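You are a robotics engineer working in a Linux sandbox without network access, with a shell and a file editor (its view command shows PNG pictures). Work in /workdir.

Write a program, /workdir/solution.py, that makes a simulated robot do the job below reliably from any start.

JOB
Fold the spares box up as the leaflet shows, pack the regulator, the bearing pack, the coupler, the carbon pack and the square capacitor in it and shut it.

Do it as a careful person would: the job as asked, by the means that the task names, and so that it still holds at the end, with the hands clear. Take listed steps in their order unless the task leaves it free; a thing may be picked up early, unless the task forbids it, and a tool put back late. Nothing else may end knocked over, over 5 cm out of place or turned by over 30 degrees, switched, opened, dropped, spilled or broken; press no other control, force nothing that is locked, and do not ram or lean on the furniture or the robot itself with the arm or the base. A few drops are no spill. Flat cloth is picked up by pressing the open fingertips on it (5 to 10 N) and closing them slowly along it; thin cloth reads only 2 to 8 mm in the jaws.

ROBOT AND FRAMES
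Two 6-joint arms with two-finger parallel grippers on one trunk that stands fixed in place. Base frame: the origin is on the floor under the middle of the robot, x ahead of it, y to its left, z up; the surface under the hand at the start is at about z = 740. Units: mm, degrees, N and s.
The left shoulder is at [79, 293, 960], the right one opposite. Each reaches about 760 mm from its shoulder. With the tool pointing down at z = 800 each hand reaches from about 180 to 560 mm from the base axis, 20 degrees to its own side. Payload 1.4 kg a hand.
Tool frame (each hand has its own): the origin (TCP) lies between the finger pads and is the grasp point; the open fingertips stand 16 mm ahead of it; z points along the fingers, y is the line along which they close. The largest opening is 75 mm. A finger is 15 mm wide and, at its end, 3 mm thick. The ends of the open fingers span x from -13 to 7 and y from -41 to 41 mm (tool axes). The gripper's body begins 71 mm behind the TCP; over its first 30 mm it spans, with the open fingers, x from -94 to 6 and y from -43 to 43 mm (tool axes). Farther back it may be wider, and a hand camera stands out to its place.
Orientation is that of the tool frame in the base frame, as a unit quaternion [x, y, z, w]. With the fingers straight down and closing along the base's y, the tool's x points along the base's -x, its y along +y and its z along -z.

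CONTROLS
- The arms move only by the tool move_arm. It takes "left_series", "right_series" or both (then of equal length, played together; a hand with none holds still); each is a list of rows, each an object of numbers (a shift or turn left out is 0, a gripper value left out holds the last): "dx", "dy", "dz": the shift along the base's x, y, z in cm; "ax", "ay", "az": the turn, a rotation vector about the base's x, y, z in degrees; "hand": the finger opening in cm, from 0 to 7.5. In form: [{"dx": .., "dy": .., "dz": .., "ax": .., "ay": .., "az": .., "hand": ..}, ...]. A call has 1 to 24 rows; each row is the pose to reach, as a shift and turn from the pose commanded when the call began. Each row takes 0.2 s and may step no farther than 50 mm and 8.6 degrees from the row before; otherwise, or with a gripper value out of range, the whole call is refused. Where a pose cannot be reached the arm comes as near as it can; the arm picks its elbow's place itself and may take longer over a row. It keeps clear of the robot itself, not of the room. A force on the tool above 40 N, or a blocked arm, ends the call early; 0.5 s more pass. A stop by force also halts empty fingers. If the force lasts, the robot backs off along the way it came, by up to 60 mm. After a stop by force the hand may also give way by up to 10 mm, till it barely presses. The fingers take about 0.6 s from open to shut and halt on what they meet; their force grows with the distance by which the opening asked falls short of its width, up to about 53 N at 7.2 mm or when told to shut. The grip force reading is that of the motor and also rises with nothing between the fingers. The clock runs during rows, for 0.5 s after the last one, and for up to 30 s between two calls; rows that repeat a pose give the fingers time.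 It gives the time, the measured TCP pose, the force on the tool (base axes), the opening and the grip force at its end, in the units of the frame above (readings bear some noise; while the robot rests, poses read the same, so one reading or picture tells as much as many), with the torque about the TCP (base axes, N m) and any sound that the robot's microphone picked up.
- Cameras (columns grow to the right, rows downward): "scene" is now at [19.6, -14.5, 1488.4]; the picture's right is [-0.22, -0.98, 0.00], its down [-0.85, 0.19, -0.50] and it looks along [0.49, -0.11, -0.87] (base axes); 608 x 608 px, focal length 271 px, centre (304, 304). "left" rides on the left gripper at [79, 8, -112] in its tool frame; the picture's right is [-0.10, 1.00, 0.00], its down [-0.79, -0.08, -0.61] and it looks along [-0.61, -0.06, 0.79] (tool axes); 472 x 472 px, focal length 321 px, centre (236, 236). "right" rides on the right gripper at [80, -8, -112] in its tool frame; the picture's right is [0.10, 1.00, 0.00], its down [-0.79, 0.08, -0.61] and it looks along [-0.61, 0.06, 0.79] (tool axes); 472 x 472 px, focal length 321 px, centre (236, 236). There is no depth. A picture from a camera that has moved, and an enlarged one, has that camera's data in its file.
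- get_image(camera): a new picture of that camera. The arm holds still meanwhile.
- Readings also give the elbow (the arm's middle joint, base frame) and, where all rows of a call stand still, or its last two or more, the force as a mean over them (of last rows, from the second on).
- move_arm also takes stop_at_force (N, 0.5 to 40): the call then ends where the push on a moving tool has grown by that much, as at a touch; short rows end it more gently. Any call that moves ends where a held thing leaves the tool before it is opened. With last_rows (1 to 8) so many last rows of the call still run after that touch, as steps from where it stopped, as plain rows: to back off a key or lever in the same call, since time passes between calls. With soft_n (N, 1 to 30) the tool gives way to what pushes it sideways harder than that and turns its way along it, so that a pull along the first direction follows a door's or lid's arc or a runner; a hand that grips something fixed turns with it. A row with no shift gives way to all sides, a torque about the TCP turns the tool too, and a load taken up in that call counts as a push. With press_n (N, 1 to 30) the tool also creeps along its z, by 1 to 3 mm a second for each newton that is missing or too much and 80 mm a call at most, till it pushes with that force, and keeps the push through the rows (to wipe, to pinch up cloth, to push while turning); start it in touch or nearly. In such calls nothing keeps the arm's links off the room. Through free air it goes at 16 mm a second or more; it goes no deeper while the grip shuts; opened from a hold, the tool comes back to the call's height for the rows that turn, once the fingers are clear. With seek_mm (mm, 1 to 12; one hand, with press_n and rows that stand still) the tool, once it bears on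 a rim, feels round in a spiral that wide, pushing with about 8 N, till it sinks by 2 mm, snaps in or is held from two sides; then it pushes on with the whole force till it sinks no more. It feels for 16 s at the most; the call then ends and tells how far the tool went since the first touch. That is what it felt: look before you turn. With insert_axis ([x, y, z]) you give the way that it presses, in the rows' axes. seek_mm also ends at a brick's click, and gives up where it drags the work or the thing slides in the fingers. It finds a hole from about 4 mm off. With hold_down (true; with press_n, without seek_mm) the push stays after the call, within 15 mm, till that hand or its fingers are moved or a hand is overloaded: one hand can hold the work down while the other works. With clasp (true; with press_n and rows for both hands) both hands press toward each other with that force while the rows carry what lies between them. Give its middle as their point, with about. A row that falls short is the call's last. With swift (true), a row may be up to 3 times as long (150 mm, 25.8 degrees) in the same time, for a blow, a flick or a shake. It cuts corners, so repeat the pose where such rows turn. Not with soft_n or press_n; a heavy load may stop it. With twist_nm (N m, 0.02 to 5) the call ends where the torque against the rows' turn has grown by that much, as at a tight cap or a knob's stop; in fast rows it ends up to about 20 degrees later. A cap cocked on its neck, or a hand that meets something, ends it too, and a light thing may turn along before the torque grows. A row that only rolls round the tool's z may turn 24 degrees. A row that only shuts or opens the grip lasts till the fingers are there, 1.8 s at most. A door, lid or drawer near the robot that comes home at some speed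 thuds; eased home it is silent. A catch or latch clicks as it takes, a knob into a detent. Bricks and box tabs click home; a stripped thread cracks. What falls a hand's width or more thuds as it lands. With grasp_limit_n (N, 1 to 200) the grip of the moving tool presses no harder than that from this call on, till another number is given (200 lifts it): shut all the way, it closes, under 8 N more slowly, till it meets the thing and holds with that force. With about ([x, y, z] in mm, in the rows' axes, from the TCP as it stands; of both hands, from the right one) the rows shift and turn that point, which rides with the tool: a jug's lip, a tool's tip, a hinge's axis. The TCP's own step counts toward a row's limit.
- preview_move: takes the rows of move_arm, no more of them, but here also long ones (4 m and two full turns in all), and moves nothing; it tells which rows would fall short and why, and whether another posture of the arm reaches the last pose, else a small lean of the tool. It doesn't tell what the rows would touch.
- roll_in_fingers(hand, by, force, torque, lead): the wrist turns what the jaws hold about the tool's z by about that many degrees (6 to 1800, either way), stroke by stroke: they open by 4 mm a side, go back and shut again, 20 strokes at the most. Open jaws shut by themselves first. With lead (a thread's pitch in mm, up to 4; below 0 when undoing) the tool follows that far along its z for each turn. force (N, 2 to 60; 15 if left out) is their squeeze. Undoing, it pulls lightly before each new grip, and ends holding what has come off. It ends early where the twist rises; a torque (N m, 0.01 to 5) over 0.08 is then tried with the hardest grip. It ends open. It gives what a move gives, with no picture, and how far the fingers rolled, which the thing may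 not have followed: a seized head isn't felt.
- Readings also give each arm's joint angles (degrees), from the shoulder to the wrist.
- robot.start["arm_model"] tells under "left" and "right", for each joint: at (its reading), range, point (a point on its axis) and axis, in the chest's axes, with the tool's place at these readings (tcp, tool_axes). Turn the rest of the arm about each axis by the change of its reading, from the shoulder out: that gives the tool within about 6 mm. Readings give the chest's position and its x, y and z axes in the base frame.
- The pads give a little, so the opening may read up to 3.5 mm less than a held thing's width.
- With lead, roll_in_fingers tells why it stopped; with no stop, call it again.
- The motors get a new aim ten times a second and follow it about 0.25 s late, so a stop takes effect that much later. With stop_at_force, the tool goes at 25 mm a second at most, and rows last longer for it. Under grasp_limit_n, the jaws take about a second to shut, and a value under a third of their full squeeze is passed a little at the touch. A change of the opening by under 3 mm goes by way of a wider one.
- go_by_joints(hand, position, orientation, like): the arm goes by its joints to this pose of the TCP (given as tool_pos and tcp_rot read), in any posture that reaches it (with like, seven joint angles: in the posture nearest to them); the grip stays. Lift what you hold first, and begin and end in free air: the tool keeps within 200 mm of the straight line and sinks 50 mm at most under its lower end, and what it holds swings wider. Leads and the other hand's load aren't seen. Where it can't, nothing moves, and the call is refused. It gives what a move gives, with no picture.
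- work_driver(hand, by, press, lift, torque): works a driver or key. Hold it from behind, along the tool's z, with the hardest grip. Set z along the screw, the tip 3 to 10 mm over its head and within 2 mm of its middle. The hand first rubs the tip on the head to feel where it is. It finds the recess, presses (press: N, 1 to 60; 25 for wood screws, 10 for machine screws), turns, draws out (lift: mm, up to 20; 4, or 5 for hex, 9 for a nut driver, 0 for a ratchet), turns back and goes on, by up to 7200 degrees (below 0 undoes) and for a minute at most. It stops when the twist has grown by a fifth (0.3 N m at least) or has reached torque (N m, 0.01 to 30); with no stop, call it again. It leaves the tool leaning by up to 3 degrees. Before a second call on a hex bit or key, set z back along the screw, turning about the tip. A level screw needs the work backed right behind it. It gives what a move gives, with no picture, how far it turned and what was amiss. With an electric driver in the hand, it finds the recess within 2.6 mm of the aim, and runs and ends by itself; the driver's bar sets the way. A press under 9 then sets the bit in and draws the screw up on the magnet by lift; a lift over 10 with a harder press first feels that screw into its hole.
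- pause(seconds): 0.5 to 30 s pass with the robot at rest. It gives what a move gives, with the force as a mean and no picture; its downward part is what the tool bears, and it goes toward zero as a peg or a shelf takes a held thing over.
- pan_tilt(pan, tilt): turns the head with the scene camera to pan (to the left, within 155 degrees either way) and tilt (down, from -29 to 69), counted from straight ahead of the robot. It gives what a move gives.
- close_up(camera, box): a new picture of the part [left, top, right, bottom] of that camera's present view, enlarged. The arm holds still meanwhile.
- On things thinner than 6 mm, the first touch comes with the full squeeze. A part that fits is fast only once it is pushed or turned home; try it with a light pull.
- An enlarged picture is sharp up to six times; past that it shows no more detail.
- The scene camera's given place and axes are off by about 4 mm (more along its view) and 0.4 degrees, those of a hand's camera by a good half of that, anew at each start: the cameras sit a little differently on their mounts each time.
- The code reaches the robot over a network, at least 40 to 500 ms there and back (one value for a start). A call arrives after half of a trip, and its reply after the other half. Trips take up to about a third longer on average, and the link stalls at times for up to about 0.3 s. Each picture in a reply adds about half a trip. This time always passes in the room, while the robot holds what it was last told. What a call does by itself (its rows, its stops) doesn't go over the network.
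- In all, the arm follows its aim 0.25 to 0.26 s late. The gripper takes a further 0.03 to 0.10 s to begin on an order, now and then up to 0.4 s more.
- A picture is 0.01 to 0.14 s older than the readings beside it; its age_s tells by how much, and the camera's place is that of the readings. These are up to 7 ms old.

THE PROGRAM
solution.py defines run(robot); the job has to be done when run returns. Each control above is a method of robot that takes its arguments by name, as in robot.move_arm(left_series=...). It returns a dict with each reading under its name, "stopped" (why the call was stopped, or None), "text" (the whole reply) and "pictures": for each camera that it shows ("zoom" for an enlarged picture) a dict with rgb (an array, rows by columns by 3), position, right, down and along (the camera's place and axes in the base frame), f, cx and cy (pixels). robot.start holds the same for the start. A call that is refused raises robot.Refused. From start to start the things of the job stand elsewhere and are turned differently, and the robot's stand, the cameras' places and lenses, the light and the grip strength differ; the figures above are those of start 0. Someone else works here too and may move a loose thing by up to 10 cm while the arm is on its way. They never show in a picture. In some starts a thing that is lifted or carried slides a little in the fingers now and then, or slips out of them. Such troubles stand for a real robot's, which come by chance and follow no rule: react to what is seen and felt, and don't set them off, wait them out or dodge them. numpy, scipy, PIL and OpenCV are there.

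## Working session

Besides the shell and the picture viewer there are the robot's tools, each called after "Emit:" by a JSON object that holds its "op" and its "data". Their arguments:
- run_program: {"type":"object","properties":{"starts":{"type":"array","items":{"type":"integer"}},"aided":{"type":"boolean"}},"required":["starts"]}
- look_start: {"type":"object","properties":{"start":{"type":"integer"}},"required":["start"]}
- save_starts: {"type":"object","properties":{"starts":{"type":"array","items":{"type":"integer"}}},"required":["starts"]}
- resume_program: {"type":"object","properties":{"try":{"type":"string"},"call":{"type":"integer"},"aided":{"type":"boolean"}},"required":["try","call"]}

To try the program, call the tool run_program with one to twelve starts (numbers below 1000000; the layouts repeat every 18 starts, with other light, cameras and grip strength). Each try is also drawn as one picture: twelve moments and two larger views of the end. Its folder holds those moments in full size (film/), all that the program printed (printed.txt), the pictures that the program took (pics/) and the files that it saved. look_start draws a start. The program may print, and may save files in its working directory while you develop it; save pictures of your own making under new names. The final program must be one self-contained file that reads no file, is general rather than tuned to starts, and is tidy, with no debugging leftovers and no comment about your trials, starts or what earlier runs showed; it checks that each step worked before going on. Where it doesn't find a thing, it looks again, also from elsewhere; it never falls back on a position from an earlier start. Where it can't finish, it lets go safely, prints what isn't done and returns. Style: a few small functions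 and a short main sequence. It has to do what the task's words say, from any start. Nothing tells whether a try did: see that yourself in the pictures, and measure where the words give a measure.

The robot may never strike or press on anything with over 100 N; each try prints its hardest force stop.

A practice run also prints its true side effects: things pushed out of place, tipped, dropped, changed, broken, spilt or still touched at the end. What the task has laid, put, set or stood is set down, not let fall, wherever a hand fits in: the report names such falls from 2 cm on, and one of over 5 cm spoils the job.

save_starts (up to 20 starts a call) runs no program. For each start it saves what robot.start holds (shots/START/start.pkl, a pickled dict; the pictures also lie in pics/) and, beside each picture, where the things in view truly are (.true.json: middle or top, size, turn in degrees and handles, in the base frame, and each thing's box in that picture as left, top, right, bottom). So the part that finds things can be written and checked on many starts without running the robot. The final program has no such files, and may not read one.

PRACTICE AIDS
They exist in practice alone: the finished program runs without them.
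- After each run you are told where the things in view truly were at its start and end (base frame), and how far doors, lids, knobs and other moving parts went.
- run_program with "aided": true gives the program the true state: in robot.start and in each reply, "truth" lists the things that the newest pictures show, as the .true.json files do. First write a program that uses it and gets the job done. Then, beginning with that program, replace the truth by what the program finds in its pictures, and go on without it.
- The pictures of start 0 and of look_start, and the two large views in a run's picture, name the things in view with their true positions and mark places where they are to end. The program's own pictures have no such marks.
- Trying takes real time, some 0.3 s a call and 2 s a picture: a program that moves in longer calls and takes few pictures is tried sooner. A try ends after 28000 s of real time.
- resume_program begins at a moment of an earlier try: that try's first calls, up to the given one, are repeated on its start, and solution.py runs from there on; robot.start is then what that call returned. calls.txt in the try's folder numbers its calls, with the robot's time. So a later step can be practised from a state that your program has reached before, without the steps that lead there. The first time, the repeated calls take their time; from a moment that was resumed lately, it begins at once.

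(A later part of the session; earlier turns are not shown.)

```bash
cd /workdir; cat src/plan.py src/survey.py src/main.py src/dev.py src/e.py
```

```text
def to_block(points, low, high):
    return np.linalg.norm(points - np.clip(points, low, high), axis=-1)


def to_robot(points):
    return np.minimum(to_block(points, *PLATE), np.linalg.norm(points[..., :2], axis=-1) - TRUNK)


def off_plate(centres, radii):
    return (to_block(centres[..., 4:-4, :], *PLATE) - radii[4:-4]).min(-1) - 34


def freedom(rig, side, q, width, avoid=None, beside=None):
    """The least room, in mm, that an arm has at these joint angles: to the robot, the room and what it must avoid."""
    centres, radii = balls(side, q, width)
    room = np.minimum(off_plate(centres, radii), (rig.room.distance(centres[..., :-4, :]) - radii[:-4]).min(-1))
    room = np.minimum(room, 3 * (centres[..., 4:, 2] - TABLE - radii[4:] + 5).min(-1))
    for spots, size in filter(None, (avoid, beside, rig.room.things())):
        gaps = cdist(centres.reshape(-1, 3), spots) - size
        room = np.minimum(room, (gaps.min(1).reshape(centres.shape[:-1]) - radii).min(-1))
    return room


SPOTS = np.r_[RIM_POINT[::3], [(x, y, 0) for x in range(-60, 61, 30) for y in range(160, 270, 30)]]
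SPOT_PANEL = np.r_[RIM_PANEL[::3], np.full(20, NAMES.index("lid"))]


def card_spots(state, but=()):
    """The raised panels, as things to keep clear of."""
    spots = on_panels(state, SPOT_PANEL, SPOTS)
    keep = (spots[:, 2] > TABLE + 8) & ~np.isin(SPOT_PANEL, [NAMES.index(name) for name in but])
    return (spots[keep], -6) if keep.any() else None


def postures(side, steps):
    """Joint angles, their slack, the openings and the forces along a path, or along many paths at once."""
    tips, axes = (np.stack(np.broadcast_arrays(*(step[i] for step in steps)), -2 - i) for i in (0, 1))
    return *inverse(side, tips, axes), *(np.array([step[i] for step in steps], float) for i in (2, 3))


def ease(rig, side, steps, avoid=None, beside=None):
    """How easily an arm takes a path, from 0 (just so) to 20 (with room to spare)."""
    q, slack, widths, forces = postures(side, steps)
    score = np.array(np.minimum(2 * (slack.min(-1) - 2), 20))
    for room in (lambda q: off_plate(*balls(side, q + joint_load(side, q, forces)[0], widths)),
                 lambda q: np.where(forces[:, 2] < -10, rig.room.inside_edge(forward(side, q)[0]) - 25, 99),
                 lambda q: 50 * joint_load(side, q, forces)[1] - 30,
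                 lambda q: freedom(rig, side, q, widths, avoid, beside)):
        hopeful = score >= min(-10, score.max())
        score[hopeful] = np.minimum(score[hopeful], room(q[hopeful]).min(-1))
        score[~hopeful] -= 100
    return score


def swept(side, steps, margin):
    q, _, widths, _ = postures(side, steps)
    centres, radii = balls(side, q, widths)
    return centres.reshape(-1, 3), np.tile(radii, len(steps)) + margin


# A plan's path gives, for a state of the box, the hand's steps in stages.
Plan = namedtuple("Plan", "score side path")
DISLIKE = dict(along=1.5, skew=8, lean=5, sway=3, first=1.5, last=4, x=1.5, y=2, twist=5, tilt=3, short=3)


def plans(rig, state, maker, choices, touches=(), sides=HANDS, beside=None):
    """The easiest ways, best first, to take a path: by which hand and with which of the choices."""
    table = np.array(list(product(*choices.values())), float)
    cost = np.abs(table) / (np.abs(table).max(0) + 1e-9) @ [DISLIKE.get(name, 0) for name in choices]
    found = []
    for side in sides:
        steps = sum(maker(state, side, **dict(zip(choices, table.T))), [])
        scores = ease(rig, side, steps, card_spots(state, touches), beside) - (cost - cost.min())
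        found += [Plan(scores[i], side, partial(maker, side=side, **dict(zip(choices, table[i])))) for i in np.argsort(-scores)[:5]]
    return sorted(found, key=lambda plan: -plan.score)


def worst(team):
    return min(plan.score for plan in team)


def single(rig, maker, choices, touches):
    """A planner for work that takes one hand."""
    return lambda state: plans(rig, state, maker, choices, touches)[:1]


def standing(rig, side):
    return balls(side, rig.joints(side), rig.arms[side].opening)


def raised(step, by):
    return step._replace(tip=step.tip + by * Z, force=np.zeros(3))


def drawn_back(step, by):
    return step._replace(tip=step.tip - by * step.axes[..., 2], force=np.zeros(3))


def travel(rig, side, goal, grip=200):
    """Take a hand through free air to a pose, by the lowest way that is clear."""
    start, end = rig.joints(side), inverse(side, goal.tip, goal.axes)[0]
    ways, shares = [], np.r_[1:12, 11.6, 11.9, 12][:, None] / 12
    for lift, swing in product((0, 6, 12, 20, 30, 42), (0, 15, 35)):
        detour = np.array([swing * np.sign(BASE[side][1]), -lift, -lift / 4, lift / 2, 0, 0])
        q = start + (end - start) * (1 - np.cos(np.pi * shares)) / 2 + detour * np.sin(np.pi * shares)
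        q = np.clip(q, Q_LOW + 2, Q_HIGH - 2)
        poses = forward(side, q)[:2]
        room = freedom(rig, side, q, np.full(len(q), goal.width), card_spots(rig.state), standing(rig, other(side)))
        room[inverse(side, *poses)[1] < 0] = -100
        ways.append((np.sum(np.minimum(room - 25, 0) ** 2) + lift + swing, poses))
    rig.move(side, [Step(*pose, goal.width) for pose in zip(*min(ways, key=lambda way: way[0])[1])], 40, grip)
    rig.arms[side].learn_friction()


def parked(side, pan):
    return Step(*forward(side, np.array([pan, -45, 25, 55, 0, 0]))[:2], 75)


def park(rig, *sides):
    """Draw arms back to where they hide least of the table."""
    for side in sides:
        goal = parked(side, heading(-rig.room.edge[0]) + (45 if side == "left" else 0))
        if np.linalg.norm(goal.tip - rig.tool(side).tip) > 30:
            travel(rig, side, goal._replace(width=rig.arms[side].width))


def approach(rig, plan):
    """Go to the head of a planned path, look from there, and give the path for what is seen."""
    travel(rig, plan.side, plan.path(rig.state)[0][0])
    look(rig, plan.side)
    return plan.path(rig.state)


def withdraw(rig):
    """Let go with both hands, lift them clear and draw them back."""
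    for side in HANDS:
        here = rig.tool(side)
        if here.tip[2] < TABLE + 130:
            loose = here._replace(width=min(75, here.width + 14))
            ways = [[loose, raised(drawn_back(loose, back), up)] for back, up in ((0, 90), (45, 55), (80, 0), (35, 20))]
            with suppress(Trouble):
                rig.move(side, max(ways, key=lambda way: min(5, ease(rig, side, way[1:]))), 12)
    with suppress(Trouble):
        park(rig, *HANDS)


def grid(low, high, cell, height=TABLE):
    x, y = np.mgrid[low[0]:high[0]:cell, low[1]:high[1]:cell]
    return np.dstack([x, y, np.full(x.shape, height)])


def seen_on(view, state, points):
    """The logarithms of the colours that a picture shows at a grid of points, and where it shows any."""
    pixels = view.project(state, points)
    return np.log(sample(view.smooth, pixels, 0) + 8), sample(view.hidden(state), pixels, 1) == 0


def opened(mask, size):
    return cv2.morphologyEx(mask.astype(np.uint8), cv2.MORPH_OPEN, np.ones((size, size))) > 0


def largest(mask):
    labels = cv2.connectedComponents(mask.astype(np.uint8))[1]
    return mask & (labels == np.bincount(labels[mask], minlength=1).argmax())


def inwards(mask):
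    return cv2.distanceTransform(mask.astype(np.uint8), cv2.DIST_L2, 5)


CELL = 4
MAP = grid((-200, -1000), (1200, 1000), CELL)


def cells_of(points):
    cell = np.clip(np.round((points - MAP[0, 0])[..., :2] / CELL), 0, np.subtract(MAP.shape[:2], 1)).astype(int)
    return cell[..., 0], cell[..., 1]


class Room:
    """The table as the head sees it: its near edge, its walls, the card, and whatever else stands on it."""

    def __init__(self, view, state):
        colour, self.known = seen_on(view, state, MAP)
        red, green, blue = cv2.GaussianBlur(colour, (0, 0), 1).transpose(2, 0, 1)
        near = self.known & (MAP[..., 0] > 200) & (np.hypot(MAP[..., 0], MAP[..., 1]) < 800)
        bare = near & (red - green < np.quantile((red - green)[near], 0.2))
        redder, browner = (shade - np.median(shade[bare]) for shade in (red - green, red - blue))
        seeds = 1 * opened(abs(redder) < 0.045, 3) + 2 * opened(abs(redder) > 0.08, 2)
        regions = cv2.watershed(np.exp(colour).clip(0, 255).astype(np.uint8), np.where(self.known, seeds, 2).astype(np.int32))
        self.bare = opened(regions == 1, 3)
        self.square_up(MAP[opened(self.bare, 7) & (MAP[..., 0] > PLATE[1][0])])
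        self.card = largest(opened(self.known & (browner > 0.3) & (self.inside_edge(MAP) > 8) & (self.off_walls(MAP) > 8), 3))
        self.open = (cv2.GaussianBlur((self.bare | self.card) * 1.0, (0, 0), 35 / CELL) > 0.3) & (self.inside_edge(MAP) > 0)
        self.parts, self.clear = {}, np.full(self.bare.shape, 999.0)

    def square_up(self, cells):
        """Find the rectangle whose sides the bare table follows farthest."""
        ways = rot(Z, np.arange(0, 360, 0.5)) @ X
        ahead = cells[::2] @ ways.T
        ends = np.sort(ahead, axis=0)[-8]
        length = (ahead > ends - 12).sum(0) * 2 * CELL**2 / 12
        sides = np.arange(0, 720, 180) + length.reshape(4, -1).sum(0).argmax()
        front = sides[ends[sides].argmin()]
        self.edge = ways[front], ends[front]
        self.walls = [(ways[i], ends[i]) for i in sides if i != front and length[i] > 300]

    def chart(self, covered):
        """Note how far each cell is from the things that must be left alone."""
        taken = opened(self.known & ~self.bare & ~covered & (self.inside_edge(MAP) > 12) & (self.off_walls(MAP) > 12), 5)
        self.clear = CELL * (inwards(~taken) - inwards(taken))

    def inside_edge(self, points):
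        return self.edge[1] - points @ self.edge[0]

    def off_walls(self, points):
        return np.min([end - points @ way for way, end in self.walls + [(Z, 3000)]], axis=0)

    def distance(self, points):
        """The distance to the walls and to other things, taken to rise at 60 degrees from where they are seen to begin."""
        return np.minimum(self.off_walls(points), 0.87 * self.clear[cells_of(points)] + 0.5 * (points[..., 2] - TABLE))

    def things(self):
        parts = list(self.parts.values())
        return (np.array([part.centre for part in parts]),
                np.array([np.hypot(*part.size[:2]) / 2 - 4 for part in parts])) if parts else None


def find_blank(room):
    """The place and turn at which the flat blank covers the most card and the least bare table."""
    found, worth = [], (room.card * 1.0 - room.bare).astype(np.float32)
    for yaw in np.arange(-180, 180, 2) + heading(room.edge[0]) % 360:
        shape = panel_at(grid((-340, -340), (341, 341), CELL) @ rot(Z, yaw)) >= 0
        cover = cv2.filter2D(worth, -1, shape.astype(np.float32), borderType=cv2.BORDER_CONSTANT)
        found.append((cover.max(), *MAP.reshape(-1, 3)[cover.argmax(), :2], yaw))
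    return max(found)[1:]


# The parts in their order: length, width and height of the body, colour, and place in the box.
Kind = namedtuple("Kind", "size colour berth")
KINDS = {"regulator": Kind((44, 44, 21), "white", (-46, 38)), "bearing pack": Kind((40, 40, 18), "blue", (-48, -34)),
         "coupler": Kind((40, 40, 17), "black", (4, 0)), "carbon pack": Kind((50, 28, 20), "green", (46, -36)),
         "square capacitor": Kind((38, 20, 28), "black", (49, 40))}
Part = namedtuple("Part", "centre yaw size score", defaults=(1,))


def corners_of(name, part):
    ring = polar(0.5, np.arange(0, 360, 15)) if name == "coupler" else span(-0.5, 0.5, -0.5, 0.5)
    return part.centre + np.array([(x, y, z) for x, y in ring for z in (-0.5, 0.5)]) * part.size @ rot(Z, part.yaw).T


def likeness(colour, cell, tint):
    """How much each cell of a map looks like a part of this colour, from 0 to 1."""
    red, green, blue = colour.transpose(2, 0, 1)
    ground = cv2.medianBlur((colour * 45).astype(np.uint8), int(60 / cell) * 2 + 1) / 45
    lighter, grey = green - ground[..., 1], np.interp(np.ptp(colour, axis=2), (0.3, 0.42), (1, 0))
    plain = {"white": np.interp(lighter, (0.05, 0.2), (0, 1)) * grey, "black": np.interp(lighter, (-0.45, -0.2), (1, 0)) * grey}
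    if tint in plain:
        return plain[tint]
    greener = green - red - np.maximum(ground[..., 1] - ground[..., 0], 0.05)
    hue = np.minimum(blue - green - 0.12, 2 * greener) if tint == "blue" else np.minimum(greener, green - blue + 0.15)
    hue = np.interp(hue, (0.08, 0.2), (0, 1))
    return np.maximum(hue, sum(plain.values()) * (inwards(~opened(hue > 0.5, int(6 / cell))) < 15 / cell))


def edge_ways(image, strong):
    """For each cell, how sharp an edge runs there, split by the way that it faces."""
    dx, dy = np.gradient(np.atleast_3d(image), axis=(0, 1))
    ways = np.dstack([(dx * dx - dy * dy).sum(2), 2 * (dx * dy).sum(2)])
    return ways / (np.linalg.norm(ways, axis=2, keepdims=True) + strong**2)


def stencil(name, part, eye, cell, half):
    """What a part looks like in a level map through its middle: its outline's edges, and its colour inside but not around."""
    sight = corners_of(name, part) - eye
    spots = (eye + sight * (part.centre[2] - eye[2]) / sight[:, 2:] - part.centre)[:, 1::-1] / cell + half
    shape = np.zeros((2 * half + 1,) * 2, np.uint8)
    cv2.fillConvexPoly(shape, cv2.convexHull((spots * 16).astype(np.int32)), 1, shift=4)
    edges, around = edge_ways(cv2.GaussianBlur(shape * 1.0, (0, 0), 1), 1), (shape == 0) & (inwards(shape == 0) < 7 / cell)
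    return np.dstack([edges / np.linalg.norm(edges, axis=2).sum(), shape / shape.sum() - around / around.sum()])


def sightings(rig, view, name, about, radius, cell=1.0):
    """The places near a point of the table where a part may lie, the best fit first."""
    size, half, slack = KINDS[name].size, int(52 / cell), int(14 / cell)
    points = grid(about - radius - 70, about + radius + 70, cell, TABLE + size[2] / 2)
    colour, known = seen_on(view, rig.state, points)
    marks = np.dstack([edge_ways(colour, 0.06), likeness(colour, cell, KINDS[name].colour)]) * known[..., None]
    blobs = cv2.GaussianBlur(marks[..., 2], (0, 0), 11 / cell) - cv2.GaussianBlur(marks[..., 2], (0, 0), 24 / cell)
    blobs *= (np.linalg.norm((points - about)[..., :2], axis=2) < radius) & rig.room.open[cells_of(points)]
    for part in (part for key, part in rig.room.parts.items() if key != name):
        blobs *= np.linalg.norm(points - part.centre, axis=2) > 22
    peaks = np.argwhere((blobs == cv2.dilate(blobs, np.ones((slack, slack)))) & (blobs > 0.1))
    found, eye = [], view.pose(rig.state)[0]
    for i, j in peaks:
        near, fits = marks[i - half - slack:i + half + slack + 1, j - half - slack:j + half + slack + 1].astype(np.float32), []
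        for yaw in [0] if name == "coupler" else range(0, 90 if size[0] == size[1] else 180, int(4 * cell)):
            shape = stencil(name, Part(points[i, j], yaw, size), eye, cell, half).astype(np.float32)
            _, score, _, (dj, di) = cv2.minMaxLoc(cv2.matchTemplate(near, shape, cv2.TM_CCORR))
            fits.append(Part(points[i + di - slack, j + dj - slack], yaw, size, score / 2))
        found.append(best(fits))
    return sorted(found, key=lambda part: -part.score)


def lookout(side, pan):
    return Step(*forward(side, np.array([pan, -10, 15, 45, 0, 0]))[:2], 75)


def lookouts(rig):
    """Pictures of the table in reach: from the head, then from each hand and the head as the arms swing about."""
    reach = MAP[rig.room.bare & (np.min([np.linalg.norm(MAP - BASE[side], axis=2) for side in HANDS], axis=0) < 800)
                & (MAP[..., 0] > PLATE[1][0])]
    yield scene_view(rig, reach)
    for side, pan in product(HANDS, (-25, 25)):
        if ease(rig, side, [lookout(side, pan)], card_spots(rig.state)) > 0:
            travel(rig, side, lookout(side, pan))
            views = hand_view(rig, side), scene_view(rig, reach)
            park(rig, side)
            yield from views


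def locate(rig, name):
    """Find a part anywhere on the table."""
    for view in lookouts(rig):
        found = [part for rough in sightings(rig, view, name, np.array([450, 0, TABLE]), 680, 2.5)[:3] if rough.score > 0.25
                 for part in sightings(rig, scene_view(rig, rough.centre[None]) if view.camera == "scene" else view, name, rough.centre, 25)]
        [note(rig, f"{name[:3]} {part.score:.2f}", part=(name, part)) for part in sorted(found, key=lambda p: -p.score)[:1]]
        if found and best(found).score > 0.45:
            rig.room.parts[name] = best(found)
            return
    raise Trouble(f"the {name} is not to be seen")


def survey(rig):
    """Draw the arms back and find the table, the blank and the parts."""
    for side, pan in zip(HANDS, (-5, -45)):
        rig.move(side, [parked(side, pan)], 40)
    for _ in range(2):
        rig.overview = View(rig, "scene", rig.robot.get_image(camera="scene")["pictures"]["scene"])
        rig.room = Room(rig.overview, rig.state)
        park(rig, *HANDS)
    rig.state[PLACE] = find_blank(rig.room)
    for name in reversed(KINDS):
        locate(rig, name)
    covered = CELL * inwards(panel_at((MAP - (*rig.state[:2], 0)) @ rot(Z, rig.state[2])) < 0) < 14
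    rig.room.chart(covered | (cdist(MAP.reshape(-1, 3), rig.room.things()[0]).min(1) < 48).reshape(covered.shape))
    if look(rig, "scene") < 60:
        raise Trouble("the blank is not to be seen")


def calibrate(rig):
    """Let each hand look at the blank from afar and from close by, to learn how far it is from where it reads."""
    for side in HANDS:
        travel(rig, side, lookout(side, heading(rig.state[:3] - BASE[side])))
        look(rig, side)
        for rolls in ((-60, -30), (30, 60)):
            approach(rig, plans(rig, rig.state, hold_path, dict(HOLDS, y=(-110, -50), roll=rolls), sides=[side])[0])
        park(rig, side)
        note(rig, rig.state[ERROR[side]])


def fold(rig, name, least, way, tries=4, **how):
    """Work on a flap in some way until it rests at this angle at least."""
    while flap(rig.state, name)[1] < least:
        if not tries:
            raise Trouble(f"the {name} does not stay folded")
        tries -= 1
        stage(rig, way, name)
        try:
            way(rig, name, **how)
        except Trouble as trouble:
            print(f"{name}: {trouble}")
            withdraw(rig)
        review(rig, name)


def handle(rig, name, way, done, tries=6):
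    """Move a part in some way until that has worked, and find it anew after any mishap."""
    for _ in range(tries):
        stage(rig, way, name)
        try:
            way(rig, name)
            park(rig, *HANDS)
            if done(name):
                return
        except Trouble as trouble:
            print(trouble)
            withdraw(rig)
            locate(rig, name)
    raise Trouble(f"the {name} could not be moved")


def clear_table(rig, stops=((380, -110, 115), (380, -110, 175))):
    for name in 2 * sorted(set(KINDS) - set(rig.packed), key=lambda name: to_box(rig, rig.room.parts[name].centre[None])):
        handle(rig, name, partial(clear_away, stops=stops), bool)


def easiest_first(rig, names, planner):
    left = list(names)
    while left:
        left.sort(key=lambda name: worst(planner(rig, name)(rig.state)))
        yield left.pop()


def fold_sides(rig):
    for name in easiest_first(rig, SIDES, peel_planner):
        fold(rig, name, 11, peel)
        fold(rig, name, 82, squeeze, tries=6, peak=146)


def fold_ears(rig):
    for name in easiest_first(rig, EARS, ear_planner):
        fold(rig, name, 80, push_ear)


def snap(rig, name):
    fold(rig, "front wall", 28, raise_wall)
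    squeeze(rig, name, 125, snap_path)


def fold_front(rig):
    if rig.state[ANGLE["wall top"]] < 20:
        fold(rig, "front wall", 9, bow, peak=55)
    fold(rig, "wall top", 20, snap)
    fold(rig, "wall top", 58, squeeze, tries=6, peak=130)
    fold(rig, "front wall", 30, raise_wall)
    fold(rig, "wall top", 170, roll_wall)


def fold_lid(rig):
    fold(rig, "back wall", 16, bow, peak=70)
    for name in easiest_first(rig, WINGS + ["lid flap"], grab_planner):
        fold(rig, name, 20, grab)
    for name in WINGS:
        fold(rig, name, 85, squeeze, peak=148)
    fold(rig, "lid flap", 58, squeeze, peak=120)


def pack_parts(rig):
    arrange(rig, pack_planner(rig))
    for name in KINDS:
        if name not in rig.packed:
            handle(rig, name, pack, rig.packed.count)


def shut_lid(rig):
    fold(rig, "lid", 82, shut, tries=1)


STAGES = calibrate, clear_table, fold_sides, fold_ears, fold_front, fold_lid, pack_parts, shut_lid


# ---- development only
import pickle, json, copy, time as _t
np.set_printoptions(precision=1, suppress=True, linewidth=200)
class Spy:
    def __init__(s, robot, n=0): s.r=robot; s.n=n; s.start=robot.start; s.Refused=robot.Refused; s.T={}; s.log=open('log.jsonl','w'); s.marks=open('marks.pkl','wb'); s.note(robot.start)
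    def note(s, r):
        s.fresh={t['name']:t for t in r.get('truth',[])}; s.T.update(s.fresh); s.last=r
    def __getattr__(s, name):
        def f(**k):
            s.n+=1; r=getattr(s.r,name)(**k)
            if name!='preview_move':
                s.note(r); [print('  SOUND',s.n,k,v) for k,v in r.items() if 'sound' in k or 'hear' in k]; d={a:v for a,v in r.items() if a!='pictures'}; d.update(n=s.n,call=name)
                if 'rig' in s.__dict__: d['arms']={h:{a:getattr(x,a) for a in('goal','load','told','way','friction')} for h,x in s.rig.arms.items()}; d['state']=s.rig.state
                s.log.write(json.dumps(d,default=lambda a:a.tolist())+'\n'); s.log.flush()
            return r
        return f
def short(n): return ''.join(w[0] for w in n.split())
def true_state(rig):
    T=rig.robot.fresh; s=rig.state.copy()
    if 'spares box' in T: b=T['spares box']; s[:3]=*b['centre'][:2],s[2]+(b['yaw']-s[2]+180)%360-180
    for n,i in ANGLE.items():
        if 'spares box '+n in T: s[i]=T['spares box '+n]['now']
    return s
def cheat(rig):
    scene_view(rig,on_panels(true_state(rig),RIM_PANEL,RIM_POINT)); rig.state=true_state(rig)
    rig.spread[:17]=0; rig.spread[:,:17]=0; rig.doubt(list(range(17)),[.5,.5,.4]+[.2 if 'spares box '+n in rig.robot.fresh else 3 for n in NAMES[1:]])
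SEEN={}
def tell(rig,tag='',side=None):
    T=rig.robot.fresh; b=T.get('spares box',{}); x=''
    if side: a=rig.arms[side]; B=rot(Z,-rig.state[2]); I=lambda v:np.round(v).astype(int); x=f"w{a.opening:.0f} g{a.grip:.0f} F{I(-B@a.force)} at{I(B@(rig.tool(side).tip-[*rig.state[:2],TABLE]))} dp{I(B@(forward(side,a.q)[0]-forward(side,a.goal)[0]))}"
    print(f"[{rig.robot.n}] {tag} {x} box {[int(v) for v in b.get('centre',[])[:2]+[b.get('yaw',0)]]}{' tilt%d'%b['tilt'] if b.get('tilt') else ''} "+' '.join(f"{short(n[11:])}={t['now']:.0f}" for n,t in sorted(T.items()) if abs(t.get('now',0)-SEEN.get(n,0))>.9)); SEEN.update({n:t['now'] for n,t in T.items() if abs(t.get('now',0)-SEEN.get(n,0))>.9})
def mark(rig):
    d={k:v for k,v in rig.__dict__.items() if k not in('robot','arms','overview','room')}; d['parts']={k:tuple(v) for k,v in rig.room.parts.items()} if hasattr(rig,'room') else {}
    pickle.dump((rig.robot.n,d,{h:a.__dict__ for h,a in rig.arms.items()},None),rig.robot.marks); rig.robot.marks.flush()
def begin(robot,saved=None):
    rig=Rig.__new__(Rig)
    if saved:
        import glob
        f=open(glob.glob('/workdir/runs/%s*/marks.pkl'%saved[0])[0],'rb'); M={}
        try:
            while 1: m=pickle.load(f); M[m[0]]=m[1:]
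        except EOFError: pass
        d,arms,ov=M[saved[1]]; rig.__dict__.update(d); rig.robot=Spy(robot,saved[1]); rig.arms={}
        for h in arms: rig.arms[h]=Arm.__new__(Arm); rig.arms[h].__dict__.update(arms[h]); rig.arms[h].friction=FRICTION.copy() if rig.arms[h].friction.ndim==1 else rig.arms[h].friction; rig.arms[h].grip=0
        rig.overview=View.__new__(View); rig.room=Room.__new__(Room); rig.overview.__dict__,rig.room.__dict__=pickle.load(open(glob.glob('/workdir/runs/%s*/room.pkl'%saved[0])[0],'rb')); rig.room.parts={k:Part(*v) for k,v in d['parts'].items()}; keep(rig)
    else:
        rig.__init__(Spy(robot)); rig.overview=View(rig,'scene',robot.start['pictures']['scene'])
    rig.robot.rig=rig
    return rig
_move=Rig.move
def _m(s,*a,**k):
    mark(s); r=_move(s,*a,**k); mark(s); return r
Rig.move=_m
def show(*ps): print('  plan',' | '.join(f"{p.side[0]}{p.score:.0f} "+' '.join(f'{k[:2]}={v:.0f}' for k,v in p.path.keywords.items() if isinstance(v,(float,int))) for p in ps if p.path))
def stage(rig,way,name): way=getattr(way,'func',way); mark(rig); rig.way=way.__name__; rig.name=name; print(f'\n== [{rig.robot.n}] {way.__name__} {name}',end=' ',flush=True)
def review(rig,*names):
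    for h in HANDS:
        if rig.tool(h).tip[2]<TABLE+200: rig.robot.tag='review'; View(rig,h,rig.robot.get_image(camera=h)['pictures'][h]); rig.state=true_state(rig)
    park(rig,*HANDS); rig.robot.tag='review'; cheat(rig); tell(rig,'RESULT')
def travel_lid(rig): cheat(rig)
def after_carry(rig,side,name):
    try: sight_part(rig,side,name,rig.room.parts[name])
    except Trouble as e: print(e)
def cheat_tell(rig): scene_view(rig,on_panels(true_state(rig),RIM_PANEL,RIM_POINT)); tell(rig,'   ')
def check(rig): cheat(rig); tell(rig)

def now(rig,name): return round(rig.robot.fresh.get('spares box '+name,{}).get('now',-1))
def keep(rig): pickle.dump((rig.overview.__dict__,dict(rig.room.__dict__,parts={})),open('room.pkl','wb')); mark(rig)
def note(rig,text,part=None):
    t=rig.robot.fresh.get(part[0]) if part and part[1] else None
    print(text,np.r_[(part[1].centre-t['centre'])[:2],(part[1].yaw-t['yaw']+45)%90-45].round().astype(int) if t else '',end='; ')
_vi=View.__init__
def _v(s,rig,camera,picture):
    _vi(s,rig,camera,picture); r=rig.robot
    if isinstance(r,Spy) and hasattr(rig,'state') and r.n and not OFFLINE:
        if 'views' not in r.__dict__: r.views=open('views.pkl','wb')
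        pickle.dump(dict(n=r.n,camera=camera,pic=dict(picture,rgb=cv2.imencode('.png',np.asarray(picture['rgb']))[1]),arms={h:(a.q,a.opening) for h,a in rig.arms.items()},
                         state=rig.state,spread=rig.spread,truth=r.fresh,way=getattr(rig,'way',''),name=getattr(rig,'name',''),tag=r.__dict__.pop('tag',''),parts={k:tuple(v) for k,v in rig.room.parts.items()} if hasattr(rig,'room') else {}),r.views); r.views.flush()
View.__init__=_v; OFFLINE=False
def run(robot):
    import traceback, contextlib
    saved=SAVED if robot.start.get('clock',9)>1 else None
    rig=begin(robot,saved); msg='DONE'
    with open('dbg.txt','w',buffering=1) as f, contextlib.redirect_stdout(f):
      try:
        if not saved: survey(rig); keep(rig)
        for g in STAGES[saved[2] if saved else 0:LAST]: g(rig)
      except Exception as e: msg='END %r %s'%(e,[(f.name,f.lineno) for f in traceback.extract_tb(e.__traceback__)][-3:]); print(msg)
    print(msg,'cpu %.0f'%_t.process_time())
GRIP=lambda s:17
SAVED=None; LAST=9
```

```bash
cd /workdir; cat src/fold.py src/push.py src/swing.py
```

```text
def stance(state, name, along, flip, skew):
    """For a hand at a panel's crease, its jaws closing across it, a maker of steps.

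    A step puts a fingertip (1 the outer, -1 the inner, 0 between them) so far out from the crease and so far up.
    """
    parent, out, crease, outline = PANELS[name]
    R, t = panel_frames(state)[parent]
    axis = np.cross(out, Z)
    origin = t + (middle_of(name) + np.multiply.outer(along, axis) + np.multiply.outer(np.abs(skew), Z / 10)) @ R.T
    upright = rot(Z, flip) @ rot(out, skew) @ np.c_[-axis, out, -Z]
    plane = R @ np.c_[out, Z]

    def step(place, lean, width, finger=0, force=(0, 0), gap=None):
        place = place - polar(finger * (width if gap is None else gap) / 2, -lean)
        return Step(origin + place @ plane.T, R @ rot(axis, -lean) @ upright, width, plane @ force)
    return step


def depth_of(name):
    _, out, crease, outline = PANELS[name]
    return max(np.array(outline) @ out[:2]) - crease


def middle_of(name):
    """The point of a crease that lies across from the middle of the flap's far edge."""
    _, out, _, outline = PANELS[name]
    corners = np.c_[outline, np.zeros(len(outline))]
    return corners[corners @ out > max(corners @ out) - 1].mean(0) - out * depth_of(name)


def squeeze_shapes(depth, pin, bite, angles, most_lean):
    """Fold angle, lean and opening at which jaws pinned beside the crease hold the flap, as far as they can."""
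    for angle in angles:
        face = polar(CARD / 2, angle - 90) + (pin, -CARD / 2)
        edge, tip = polar(depth, angle) + face, polar(depth - bite, angle) + face
        lean = heading(edge) - np.degrees(np.arcsin(min(1, bite / np.hypot(*edge))))
        lean = heading(tip) if angle - heading(tip) > 90 else lean
        if lean > most_lean or edge @ polar(1, lean) < 5:
            return
        yield angle, -lean, max(edge @ polar(1, lean), tip @ polar(1, lean))


STANCES = dict(along=(-50, -25, 0, 25, 50), flip=(0, 180), skew=(0, 6, -6, 13, -13, 20, -20))
PRESS = (0, -25)


def let_go(at, foot, lean):
    return [at(foot, lean / 2, 75, -1, (0, -8)), at((foot[0], 6), -8, 75, -1), at((foot[0], 65), -4, 75, -1)]


def shifted(steps, shift):
    return [step._replace(tip=step.tip + shift) for step in steps]


def touch_down(rig, side, land):
    """Land, once more where the jaws have missed their aim, and tell how far beside it they stand."""
    lead = np.zeros(3)
    for first in (1, -2, -2, -2):
        rig.move(side, shifted(land[first:], lead), 7)
        miss = (rig.tool(side).tip - land[-1].tip) * (1, 1, 0)
        lead -= 0.8 * miss
        if abs(miss @ land[-1].axes[:, 1]) < 1.8:
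            break
    return miss


def peel_path(state, side, name, width=66, level=2, **how):
    """Clamp a flat flap between one fingertip at its edge and one that pins the card, and tip it up."""
    at, depth = stance(state, name, **how), depth_of(name)
    foot = depth + 3 - width, CARD / 2
    return ([at((depth + 5, up), 6, 75, 1) for up in (55, 9, -CARD / 2)],
            [at(foot, level - tilt, width - 7 - tilt / 4, -1, PRESS, width) for tilt in (4, 9, 15, 22, 29, 36, 42)],
            let_go(at, foot, -40))


def family(name):
    """A flap, the panel that bears it, and the panels that it bears."""
    return [each for each in NAMES if name in (each, PANELS[each][0])] + [PANELS[name][0]]


def peel_planner(rig, name):
    return single(rig, partial(peel_path, name=name), STANCES, family(name))


def roll_flap(rig, side, steps, name):
    """Roll the jaws over the pinning fingertip. It presses as hard as the arm may, and they grip as hard as it holds."""
    arm, more = rig.arms[side], 1
    for step in steps:
        force, tilt = more * step.force, abs(step.axes[2, 1])
        press = -force[2] * joint_load(side, inverse(side, step.tip, step.axes)[0], force)[1]
        hard = step.force[2] < -20
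        rig.move(side, [step._replace(force=force)], 6, grip=press * np.interp(tilt, (0.05, 0.25), (0.65, 0.46)) if hard else 18, rest=1)
        more = np.clip(more + hard * (29 - 8 * tilt - np.linalg.norm(arm.force)) / 60, 0.6, 1.25)
        note(rig, f"{arm.opening:.0f}/{now(rig, name)}")


def peel(rig, name):
    """Rock the jaws level until both fingertips bear, close them on the flap's edge, and tip it up."""
    plan, = arrange(rig, peel_planner(rig, name))
    side, arm, depth, lean, moments = plan.side, rig.arms[plan.side], depth_of(name), 6, []
    shift = touch_down(rig, side, approach(rig, plan)[0])
    at = stance(rig.state, name, *(plan.path.keywords[key] for key in STANCES))
    edge = partial(at, (depth + 5, -CARD / 2), finger=1, force=PRESS)
    while arm.grip < 11 and arm.opening > depth + 10 and lean > -5:
        shifted_over = max(moments) - moments[-1] if moments else 0
        closer = arm.width - 3.2 * (shifted_over > 0.3 or arm.width < 75)
        rig.move(side, shifted([edge(lean, arm.width), edge(lean, closer)], shift), 8, rest=1)
        moments.append(arm.moment @ rot(Z, rig.state[2]) @ np.cross(PANELS[name][1], Z))
        lean -= np.interp(max(moments) - moments[-1], (0.3, 1.2), (0.7, 0.2))
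    _, roll, leave = plan.path(rig.state, width=arm.opening, level=lean + 1.5)
    roll_flap(rig, side, shifted(roll, shift), name)
    rig.move(side, shifted(leave, shift), 20)


def roll_over(at, foot, depth, pin, bite, angles):
    shapes = list(squeeze_shapes(depth, pin, bite, np.linspace(*angles, 100), 40))
    shapes = [shapes[i] for i in np.linspace(0, len(shapes) - 1, 9).astype(int)]
    return shapes[0], [at(foot, lean, width - np.interp(angle, (60, 135), (14, 5)), -1, PRESS if angles[0] < 36 else (0, -18), width)
                       for angle, lean, width in shapes], let_go(at, foot, shapes[-1][1])


def flap(state, name):
    """A flap's depth and angle. The wall top and the inner wall fold as one flap."""
    return (53.4, state[ANGLE[name]] + state[ANGLE["inner wall"]]) if name == "wall top" else (depth_of(name), state[ANGLE[name]])


def squeeze_path(state, side, name, peak, **how):
    """Pin the card beside the crease with one fingertip and roll the flap over toward it with the other."""
    depth, angle = flap(state, name)
    at, edge = stance(lying(state), name, **how), polar(depth, angle)
    pin = min(75 - 6 - edge[0], depth + 8, 34 if name == "wall top" else 99)
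    foot, lean = (-pin, CARD / 2), np.interp(angle, (28, 40), (-0.5, -4))
    bite = min(edge[1] + lean - 3, depth - 0.6 * pin)
    (_, start, gap), roll, leave = roll_over(at, foot, depth, pin, bite, (angle, peak))
    start = min(lean, start + 2)
    land = [at((-pin, up), lean, 75, -1) for up in (max(55, height_of(state, name) + 20), 12, CARD / 2)]
    press = 0, np.interp(angle, (25, 35), (-23, -16))
    catch = [at(foot, lean, 75, -1, (0, -10)), at(foot, start, 75, -1, press), at(foot, start, roll[0].width, -1, press, gap)]
    return land, catch + roll, leave + [raised(leave[-1], 70 * ("lid" in name))]


def lying(state):
    return with_angles(state, {"front wall": 0, "back wall": 0, "lid": 0})


def height_of(state, name):
    return on_panels(state, RIM_PANEL, RIM_POINT)[RIM_PANEL == NAMES.index(name), 2].max() - TABLE


def snap_path(state, side, name, peak, **how):
    """Lower the raised front wall by a fingertip, catch the edge beyond it with the other finger, and press it flat."""
    at, raised_to = stance(lying(state), name, **how), state[ANGLE["front wall"]]
    pin = lambda slope, up=0: polar(29, slope) + (-48, CARD / 2 + up)
    land = [at(place, 10, 75, -1) for place in (pin(raised_to, 75), pin(raised_to, 5), pin(raised_to), pin(24))]
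    catch = [at(pin(slope), 0.42 * slope, gap - 6, -1, (0, -press), gap) for slope, press, gap in ((24, 4, 62), (12, 12, 58), (0, 20, 55))]
    _, roll, leave = roll_over(at, pin(0), flap(state, name)[0], 19, 38, (50, peak))
    return land, catch + roll, leave


def squeeze(rig, name, peak, maker=squeeze_path):
    choices = STANCES if name in SIDES else dict(STANCES, along=(-12, 12))
    plan, = arrange(rig, single(rig, partial(maker, name=name, peak=peak), choices, NAMES if "lid" in name else family(name)))
    land, roll, leave = approach(rig, plan)
    shift = touch_down(rig, plan.side, land)
    roll_flap(rig, plan.side, shifted(roll, shift), name)
    rig.robot.pause(seconds=8)
    rig.move(plan.side, shifted(leave, shift), 20)


def grab_path(state, side, name, peak, **how):
    """Take a flap that stands clear of the table between the pads and turn it up."""
    at = stance(lying(state), name, **how)
    land = [at((5, up), 40, 66, -1) for up in (130, 75, 46)]
    bend = [at((5, 4 + polar(width, 40)[1]), 40, width, -1) for width in (45, 28, 21, 14, 7)]
    bend += [at(polar(9, angle), 90 - angle, 0) for angle in np.linspace(50, peak, 4)]
    return land, bend, [at((6, 35), 25, 0), at((2, 45), 25, 60, -1), at((2, 130), 15, 60, -1)]


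GRABS = dict(along=(-15, 15), flip=(0, 180), skew=(0, 15, -15, 30, -30, 45, -45))


def grab_planner(rig, name):
    return single(rig, partial(grab_path, name=name, peak=85), GRABS, ["lid", name])


def grab(rig, name):
    plan, = arrange(rig, grab_planner(rig, name))
    land, bend, leave = approach(rig, plan)
    rig.move(plan.side, land, 10)
    for stage in (bend[:2], bend[2:3], bend[3:4], bend[4:5], bend[5:6], bend[6:]):
        rig.move(plan.side, stage, 8, grip=30, rest=1)
        tell(rig, "grab", plan.side)
    rig.move(plan.side, leave, 15)


DOWN = np.diag([-1.0, 1, -1])
SHUT_FINGERS = np.array([(x, y * (2.5 + up / 7), -up) for up in np.arange(0, 50, 4.0)
                         for x in (6, -6 - 0.9 * up) for y in (1, -1)])


def leaning(side, point, lean, sway=0):
    """The turn that makes hanging fingers at a point lean away from the shoulder and sway across that."""
    way = heading(point - BASE[side])
    return rot(Z, way) @ rot(Y, -lean) @ rot(X, sway) @ rot(Z, -way)


def with_angles(state, angles):
    state = state.copy()
    state[[ANGLE[name] for name in angles]] = list(angles.values())
    return state


def hold_path(state, side, x, y, roll, lean, sway):
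    """Shut fingers come down on the floor of the box."""
    R, t = panel_frames(state)["floor"]
    spot = t + np.stack([x, y, x * 0 + CARD / 2], -1) @ R.T
    hold = Step(spot, leaning(side, spot, lean, sway) @ rot(Z, heading(spot - BASE[side]) + roll) @ DOWN, 0, -18 * Z)
    return [raised(hold, 75), raised(hold, 10), hold],


HOLDS = dict(x=(-50, 0, 50), y=(-110, -50, 0, 55, 150), roll=(-80, 0, 80), lean=(0, 15, 30, 42), sway=(-20, 0, 20))


def with_hold(rig, maker, choices, touches, holds):
    """A planner for work of one hand that leaves the other room to hold the box down."""
    def planner(state):
        teams = []
        for work in plans(rig, state, maker, choices, touches)[:6]:
            if work.score < -5 or teams and worst(teams[-1]) > min(8, work.score):
                break
            beside = swept(work.side, sum(work.path(state)[:2], []), 25)
            teams.append((work, plans(rig, state, hold_path, holds, (), [other(work.side)], beside)[0]))
        return max(teams, key=worst, default=(work, work))
    return planner


@contextmanager
def held_down(rig, hold):
    above, near, down = hold.path(rig.state)[0]
    travel(rig, hold.side, above)
    rig.move(hold.side, [near, down._replace(force=-3 * Z)], 12)
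    rig.move(hold.side, [down._replace(tip=rig.tool(hold.side).tip)], 12)
    yield
    rig.move(hold.side, [raised(down, 0), above], 15)


def ear_path(state, side, name, peak, first, last, lean, sway):
    """Shut fingers come down behind an ear and push it round its crease, low down and tips first."""
    _, out, crease, outline = PANELS[name]
    path = []
    for angle in np.linspace(state[ANGLE[name]] - 22, peak, 9):
        R, t = panel_frames(with_angles(state, {name: angle}))[name]
        spot, push = t + R @ (out * (crease + 44) + (103 * np.sign(outline[0][0]), 0, -CARD / 2)), R[:, 2]
        axes = leaning(side, spot, lean, sway) @ rot(Z, heading(-push) + first + (last - first) * max(0, angle) / peak) @ DOWN
        ahead = np.degrees(np.arcsin(axes[..., :2, 2] @ push[:2]))
        axes = rot(unit(np.cross(push, Z)), np.maximum(0, np.interp(angle, (35, 90), (14, -25)) - ahead)) @ axes
        corners = SHUT_FINGERS @ np.swapaxes(axes, -1, -2)
        leading = np.where(corners[..., 2] < 34, corners @ R @ (Z - 0.5 * out), -99).argmax(-1)
        lead = np.einsum("...ij,...j->...i", axes, SHUT_FINGERS[leading])
        force = push * np.interp(angle - state[ANGLE[name]], (0, 15), (0, 1.2))
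        path.append(Step((spot - lead) * (1, 1, 0) + (TABLE + 13) * Z, axes, 0, force))
    off = path[-1]._replace(tip=path[-1].tip + (18 * R @ out - 12 * push) * (1, 1, 0))
    return [raised(path[0], 60)], path, [raised(off, 0), raised(off, 60)]


EAR_PUSHES = dict(first=(-80, -30, 0, 30, 80), last=(-140, -110, -55, 0, 55, 110, 140), lean=(-28, -14, 0, 12, 24), sway=(-22, 0, 22))


def ear_planner(rig, name):
    return with_hold(rig, partial(ear_path, name=name, peak=155), EAR_PUSHES, [name], HOLDS)


def push_ear(rig, name):
    work, hold = arrange(rig, ear_planner(rig, name))
    with held_down(rig, hold):
        _, push, leave = approach(rig, work)
        rig.move(work.side, push, 10, rest=12)
        tell(rig, "ear", work.side)
        rig.move(work.side, leave, 20)


def pinch_path(state, side, name, moves, **how):
    """Pinch a standing wall, carry it through some moves (each a turn and a shift), and let go at the last."""
    at, out = stance(state, name, **how), polar(40, state[ANGLE[name]])[0]
    down = [at((out, 80), 0, 45), at((out, 18), 0, 45), at((out / 2, 18), 0, 22), at((0, 18), 0, 0)]

    def carried(step, R, t):
        return step._replace(tip=step.tip @ R.T + t, axes=R @ step.axes)
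    up = [at((0, 18), 0, 0), at((2, 18), 0, 40), at((2, 80), 0, 40)]
    return down, [carried(down[-1], *move) for move in moves], [carried(step, *moves[-1]) for step in up]


def tipping(state, name, angle):
    """The move of the tray that folds a crease to this angle while its flap stays on the table."""
    (R, t), (S, s) = (panel_frames(with_angles(state, {name: a}))[name] for a in (0, angle))
    return R @ S.T, t - R @ S.T @ s


PINCHES = dict(along=(-55, -25, 0, 25, 55), flip=(0, 180), skew=(0, 10, -10, 20, -20, 30, -30))


def sliding(state, place):
    """The moves that take the box step by step to another place."""
    R, t = panel_frames(state)["floor"]
    frames = [panel_frames(between)["floor"] for between in np.linspace(state, placed(state, place), 7)]
    return [(S @ R.T, s - S @ R.T @ t + up * Z) for (S, s), up in zip(frames + frames[-1:], [6] * 7 + [0])]


def upright_sides(state):
    return [wall for wall in SIDES if state[ANGLE[wall]] > 55]


def pinches(rig, state, moves):
    return [plan for wall in upright_sides(state)
            for plan in plans(rig, state, partial(pinch_path, name=wall, moves=moves), PINCHES, NAMES)]


def slide(rig, stop):
    plan = best(pinches(rig, rig.state, sliding(rig.state, stop)))
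    down, along, up = approach(rig, plan)
    rig.move(plan.side, down, 12, grip=30, rest=2)
    rig.move(plan.side, along, 12, grip=30, rest=2)
    rig.state[PLACE] = stop
    rig.move(plan.side, up, 12, grip=30)
    review(rig)


PLACES = np.array(list(product(range(265, 561, 20), range(-320, 321, 20), range(-25, 246, 10))), float)


def placed(state, place):
    return np.r_[place, state[3:]]


def apart(places, place):
    return np.linalg.norm((places - place) * (1, 1, 2), axis=-1)


def box_room(rig, places):
    """The least room that the box would have at some places, to the things about it and before it would tip off the table."""
    middle = places * (1, 1, 0)
    spots = on_panels(placed(rig.state, 0 * Z), RIM_PANEL[::5], RIM_POINT[::5]) @ rot(Z, -places[..., 2]) + middle[..., None, :]
    gaps = [np.linalg.norm(spots - part.centre, axis=-1) - np.hypot(*part.size[:2]) / 2 - 6
            for name, part in rig.room.parts.items() if name not in rig.packed]
    gaps = np.min([rig.room.distance(spots) - 15, to_robot(spots) - 20, *gaps], axis=(0, -1))
    return np.min([gaps, rig.room.inside_edge(spots.mean(-2)) - 70, rig.room.inside_edge(middle) - 55], axis=0)


def route(rig, start, end, stops, legs=3):
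    """The stops on a way for the box from one place to another, each made with one pinch. Empty if there is none."""
    state, least = placed(rig.state, start), min(0, box_room(rig, start)) - 3
    stops = np.r_[[end], stops[np.argsort(apart(stops, start) ** 2 * (legs - 1) + apart(stops, end) ** 2)[:400 * (legs > 1)]]]
    clear = np.min([box_room(rig, np.linspace(place, stops, 7)) for place in (start, end)], axis=(0, 1)) > least
    for stop in stops[clear][:13:4]:
        if best(pinches(rig, state, sliding(state, stop))).score > 0:
            rest = route(rig, stop, end, stops, legs - 1) if apart(stop, end) else []
            if rest or not apart(stop, end):
                return [stop] + rest
    return []


def better_place(rig, planner, score):
    """The route to the place for the box that best combines more ease for some work with a short way there."""
    here, places, tried = rig.state[PLACE], PLACES[box_room(rig, PLACES) > 0], set()
    hopes = np.minimum(10, max(score, -50) + apart(places, here))
    while upright_sides(rig.state) and np.any(better := hopes > max(score + 3, -4)):
        i = np.argmax(hopes - apart(places, here) / 50 + 99 * better)
        if i not in tried:
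            tried.add(i)
            hopes = np.minimum(hopes, max(worst(planner(placed(rig.state, places[i]))), -50) + apart(places, places[i]))
        elif way := route(rig, here, places[i], places):
            return way
        else:
            hopes[apart(places, places[i]) < 30] = -99
    return []


def arrange(rig, planner):
    """Slide the box to where some work is easy, unless it is easy enough here, and give the plans for that work."""
    team = planner(rig.state)
    for enough in (3, -1, -1, -1):
        if worst(team) >= enough:
            break
        way = better_place(rig, planner, worst(team))
        for stop in way:
            slide(rig, stop)
        if not way and worst(team) < -3:
            with ignoring(rig, *KINDS):
                way = better_place(rig, planner, worst(team))
            clear_table(rig, way)
        team = planner(rig.state)
    show(*team)
    if worst(team) < -8:
        raise Trouble("there is no room for the hands")
    return team


def bow_planner(rig, name, peak):
    """A planner for taking the tray by a side and tipping it onto a flat flap."""
    def planner(state):
        moves = [tipping(state, name, peak * share) for share in np.sin(np.linspace(0, np.pi, 9))]
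        swung = on_panels(state, SPOT_PANEL, SPOTS)[SPOTS @ PANELS[name][1] < -150] @ moves[4][0].T + moves[4][1]
        card = swung, -15 if name == "front wall" else -50
        return [best(plan._replace(score=min(plan.score, ease(rig, plan.side, plan.path(state)[1][4:5], card), swing_room(state, moves)))
                     for plan in pinches(rig, state, moves))]
    return planner


def swing_room(state, moves):
    spots = on_panels(state, SPOT_PANEL, SPOTS)
    stops = np.array([spots @ R.T + t for R, t in moves])
    return to_robot(np.linspace(stops[:-1], stops[1:], 8)).min() - 20


def bow(rig, name, peak):
    plan, = arrange(rig, bow_planner(rig, name, peak))
    down, tip, up = approach(rig, plan)
    rig.move(plan.side, down, 12, rest=3)
    rig.move(plan.side, [step._replace(force=-4 * Z) for step in tip[:5]], 10, rest=25)
    tell(rig, "tipped", plan.side)
    rig.move(plan.side, tip[5:] + up, 14)


def raise_path(state, side, **how):
    """A leaning finger goes under the front wall and raises it."""
    at, start = partial(stance(state, "front wall", **how), finger=1), state[ANGLE["front wall"]]
    top = state[ANGLE["wall top"]] + state[ANGLE["inner wall"]]
    rise = []
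    for angle in np.linspace(start, 86 if top > 30 else 72, 6):
        corner = polar(50, angle)
        up = max(5, corner[1] * 0.66)
        ends = [corner * min(1, up / corner[1]), corner, corner + polar(54, angle + top)]
        rise.append((max(x - (z - up) * np.tan(np.radians(LEAN)) for x, z in ends) + 2, up))
    clear = max(50, (polar(50, start) + polar(54, start + top))[0]) + 12
    return ([at((clear + 10, 80), LEAN, 75)], [at(place, LEAN, 75) for place in [(clear, 8)] + rise],
            [at(place, LEAN, 75) for place in ((45, 35), (85, 60), (90, 100))])


def roll_path(state, side, **how):
    """One finger raises the front wall, the other turns the inner wall down behind it, and the jaws press it home."""
    at, (above, rise, _) = partial(stance(state, "front wall", **how), finger=1), raise_path(state, side, **how)
    rise += [at((4, 34), LEAN, 48), at((4, 34), 34, 48), at((4, 33), 22, 46)]
    over = [at((3, 28), 15, 44), at((3, 22), 11, 42), at((3, 16), 7, 34), at((2, 14), 2, 27)]
    home = [at((x, 16), lean, width, force=(0, -5), gap=max(width, 10))
            for x, lean, width in ((8, -10, 29), (8, -10, 22), (8, -10, 16), (8, -10, 10), (8, -10, 0), (2, 0, 0), (1, 4, 0))]
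    return above, rise, over, home, [at((5, 16), -4, 0, force=(0, -5), gap=10)], [at((12, 14), 0, 36), at((12, 110), 0, 36)]


LEAN = 48
ROLLS = dict(along=(-10, 10), flip=(0, 180), skew=(0, 12, -12, 24, -24))
FLOOR_HOLDS = dict(HOLDS, y=(-10, 15))


def raise_wall(rig, name):
    choices = ROLLS if flap(rig.state, "wall top")[1] > 30 else dict(ROLLS, skew=(0, 6, -12, -24))
    work, hold = arrange(rig, with_hold(rig, raise_path, choices, NAMES, FLOOR_HOLDS))
    with held_down(rig, hold):
        _, rise, leave = approach(rig, work)
        rig.guide(work.side, rise, most=14)
        rig.move(work.side, leave, 15)


def roll_wall(rig, name):
    work, hold = arrange(rig, with_hold(rig, roll_path, ROLLS, NAMES, FLOOR_HOLDS))
    with held_down(rig, hold):
        _, rise, over, home, settle, leave = approach(rig, work)
        force = rig.guide(work.side, rise, most=14)
    park(rig, hold.side)
    rig.guide(work.side, [step._replace(force=force) for step in over], most=16)
    for step in home:
        rig.move(work.side, [step], 8, grip=30, rest=2)
        tell(rig, "home", work.side)
    rig.move(work.side, settle, 8, grip=8, rest=5)
    tell(rig, "soft", work.side)
    rig.move(work.side, leave, 15)
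```

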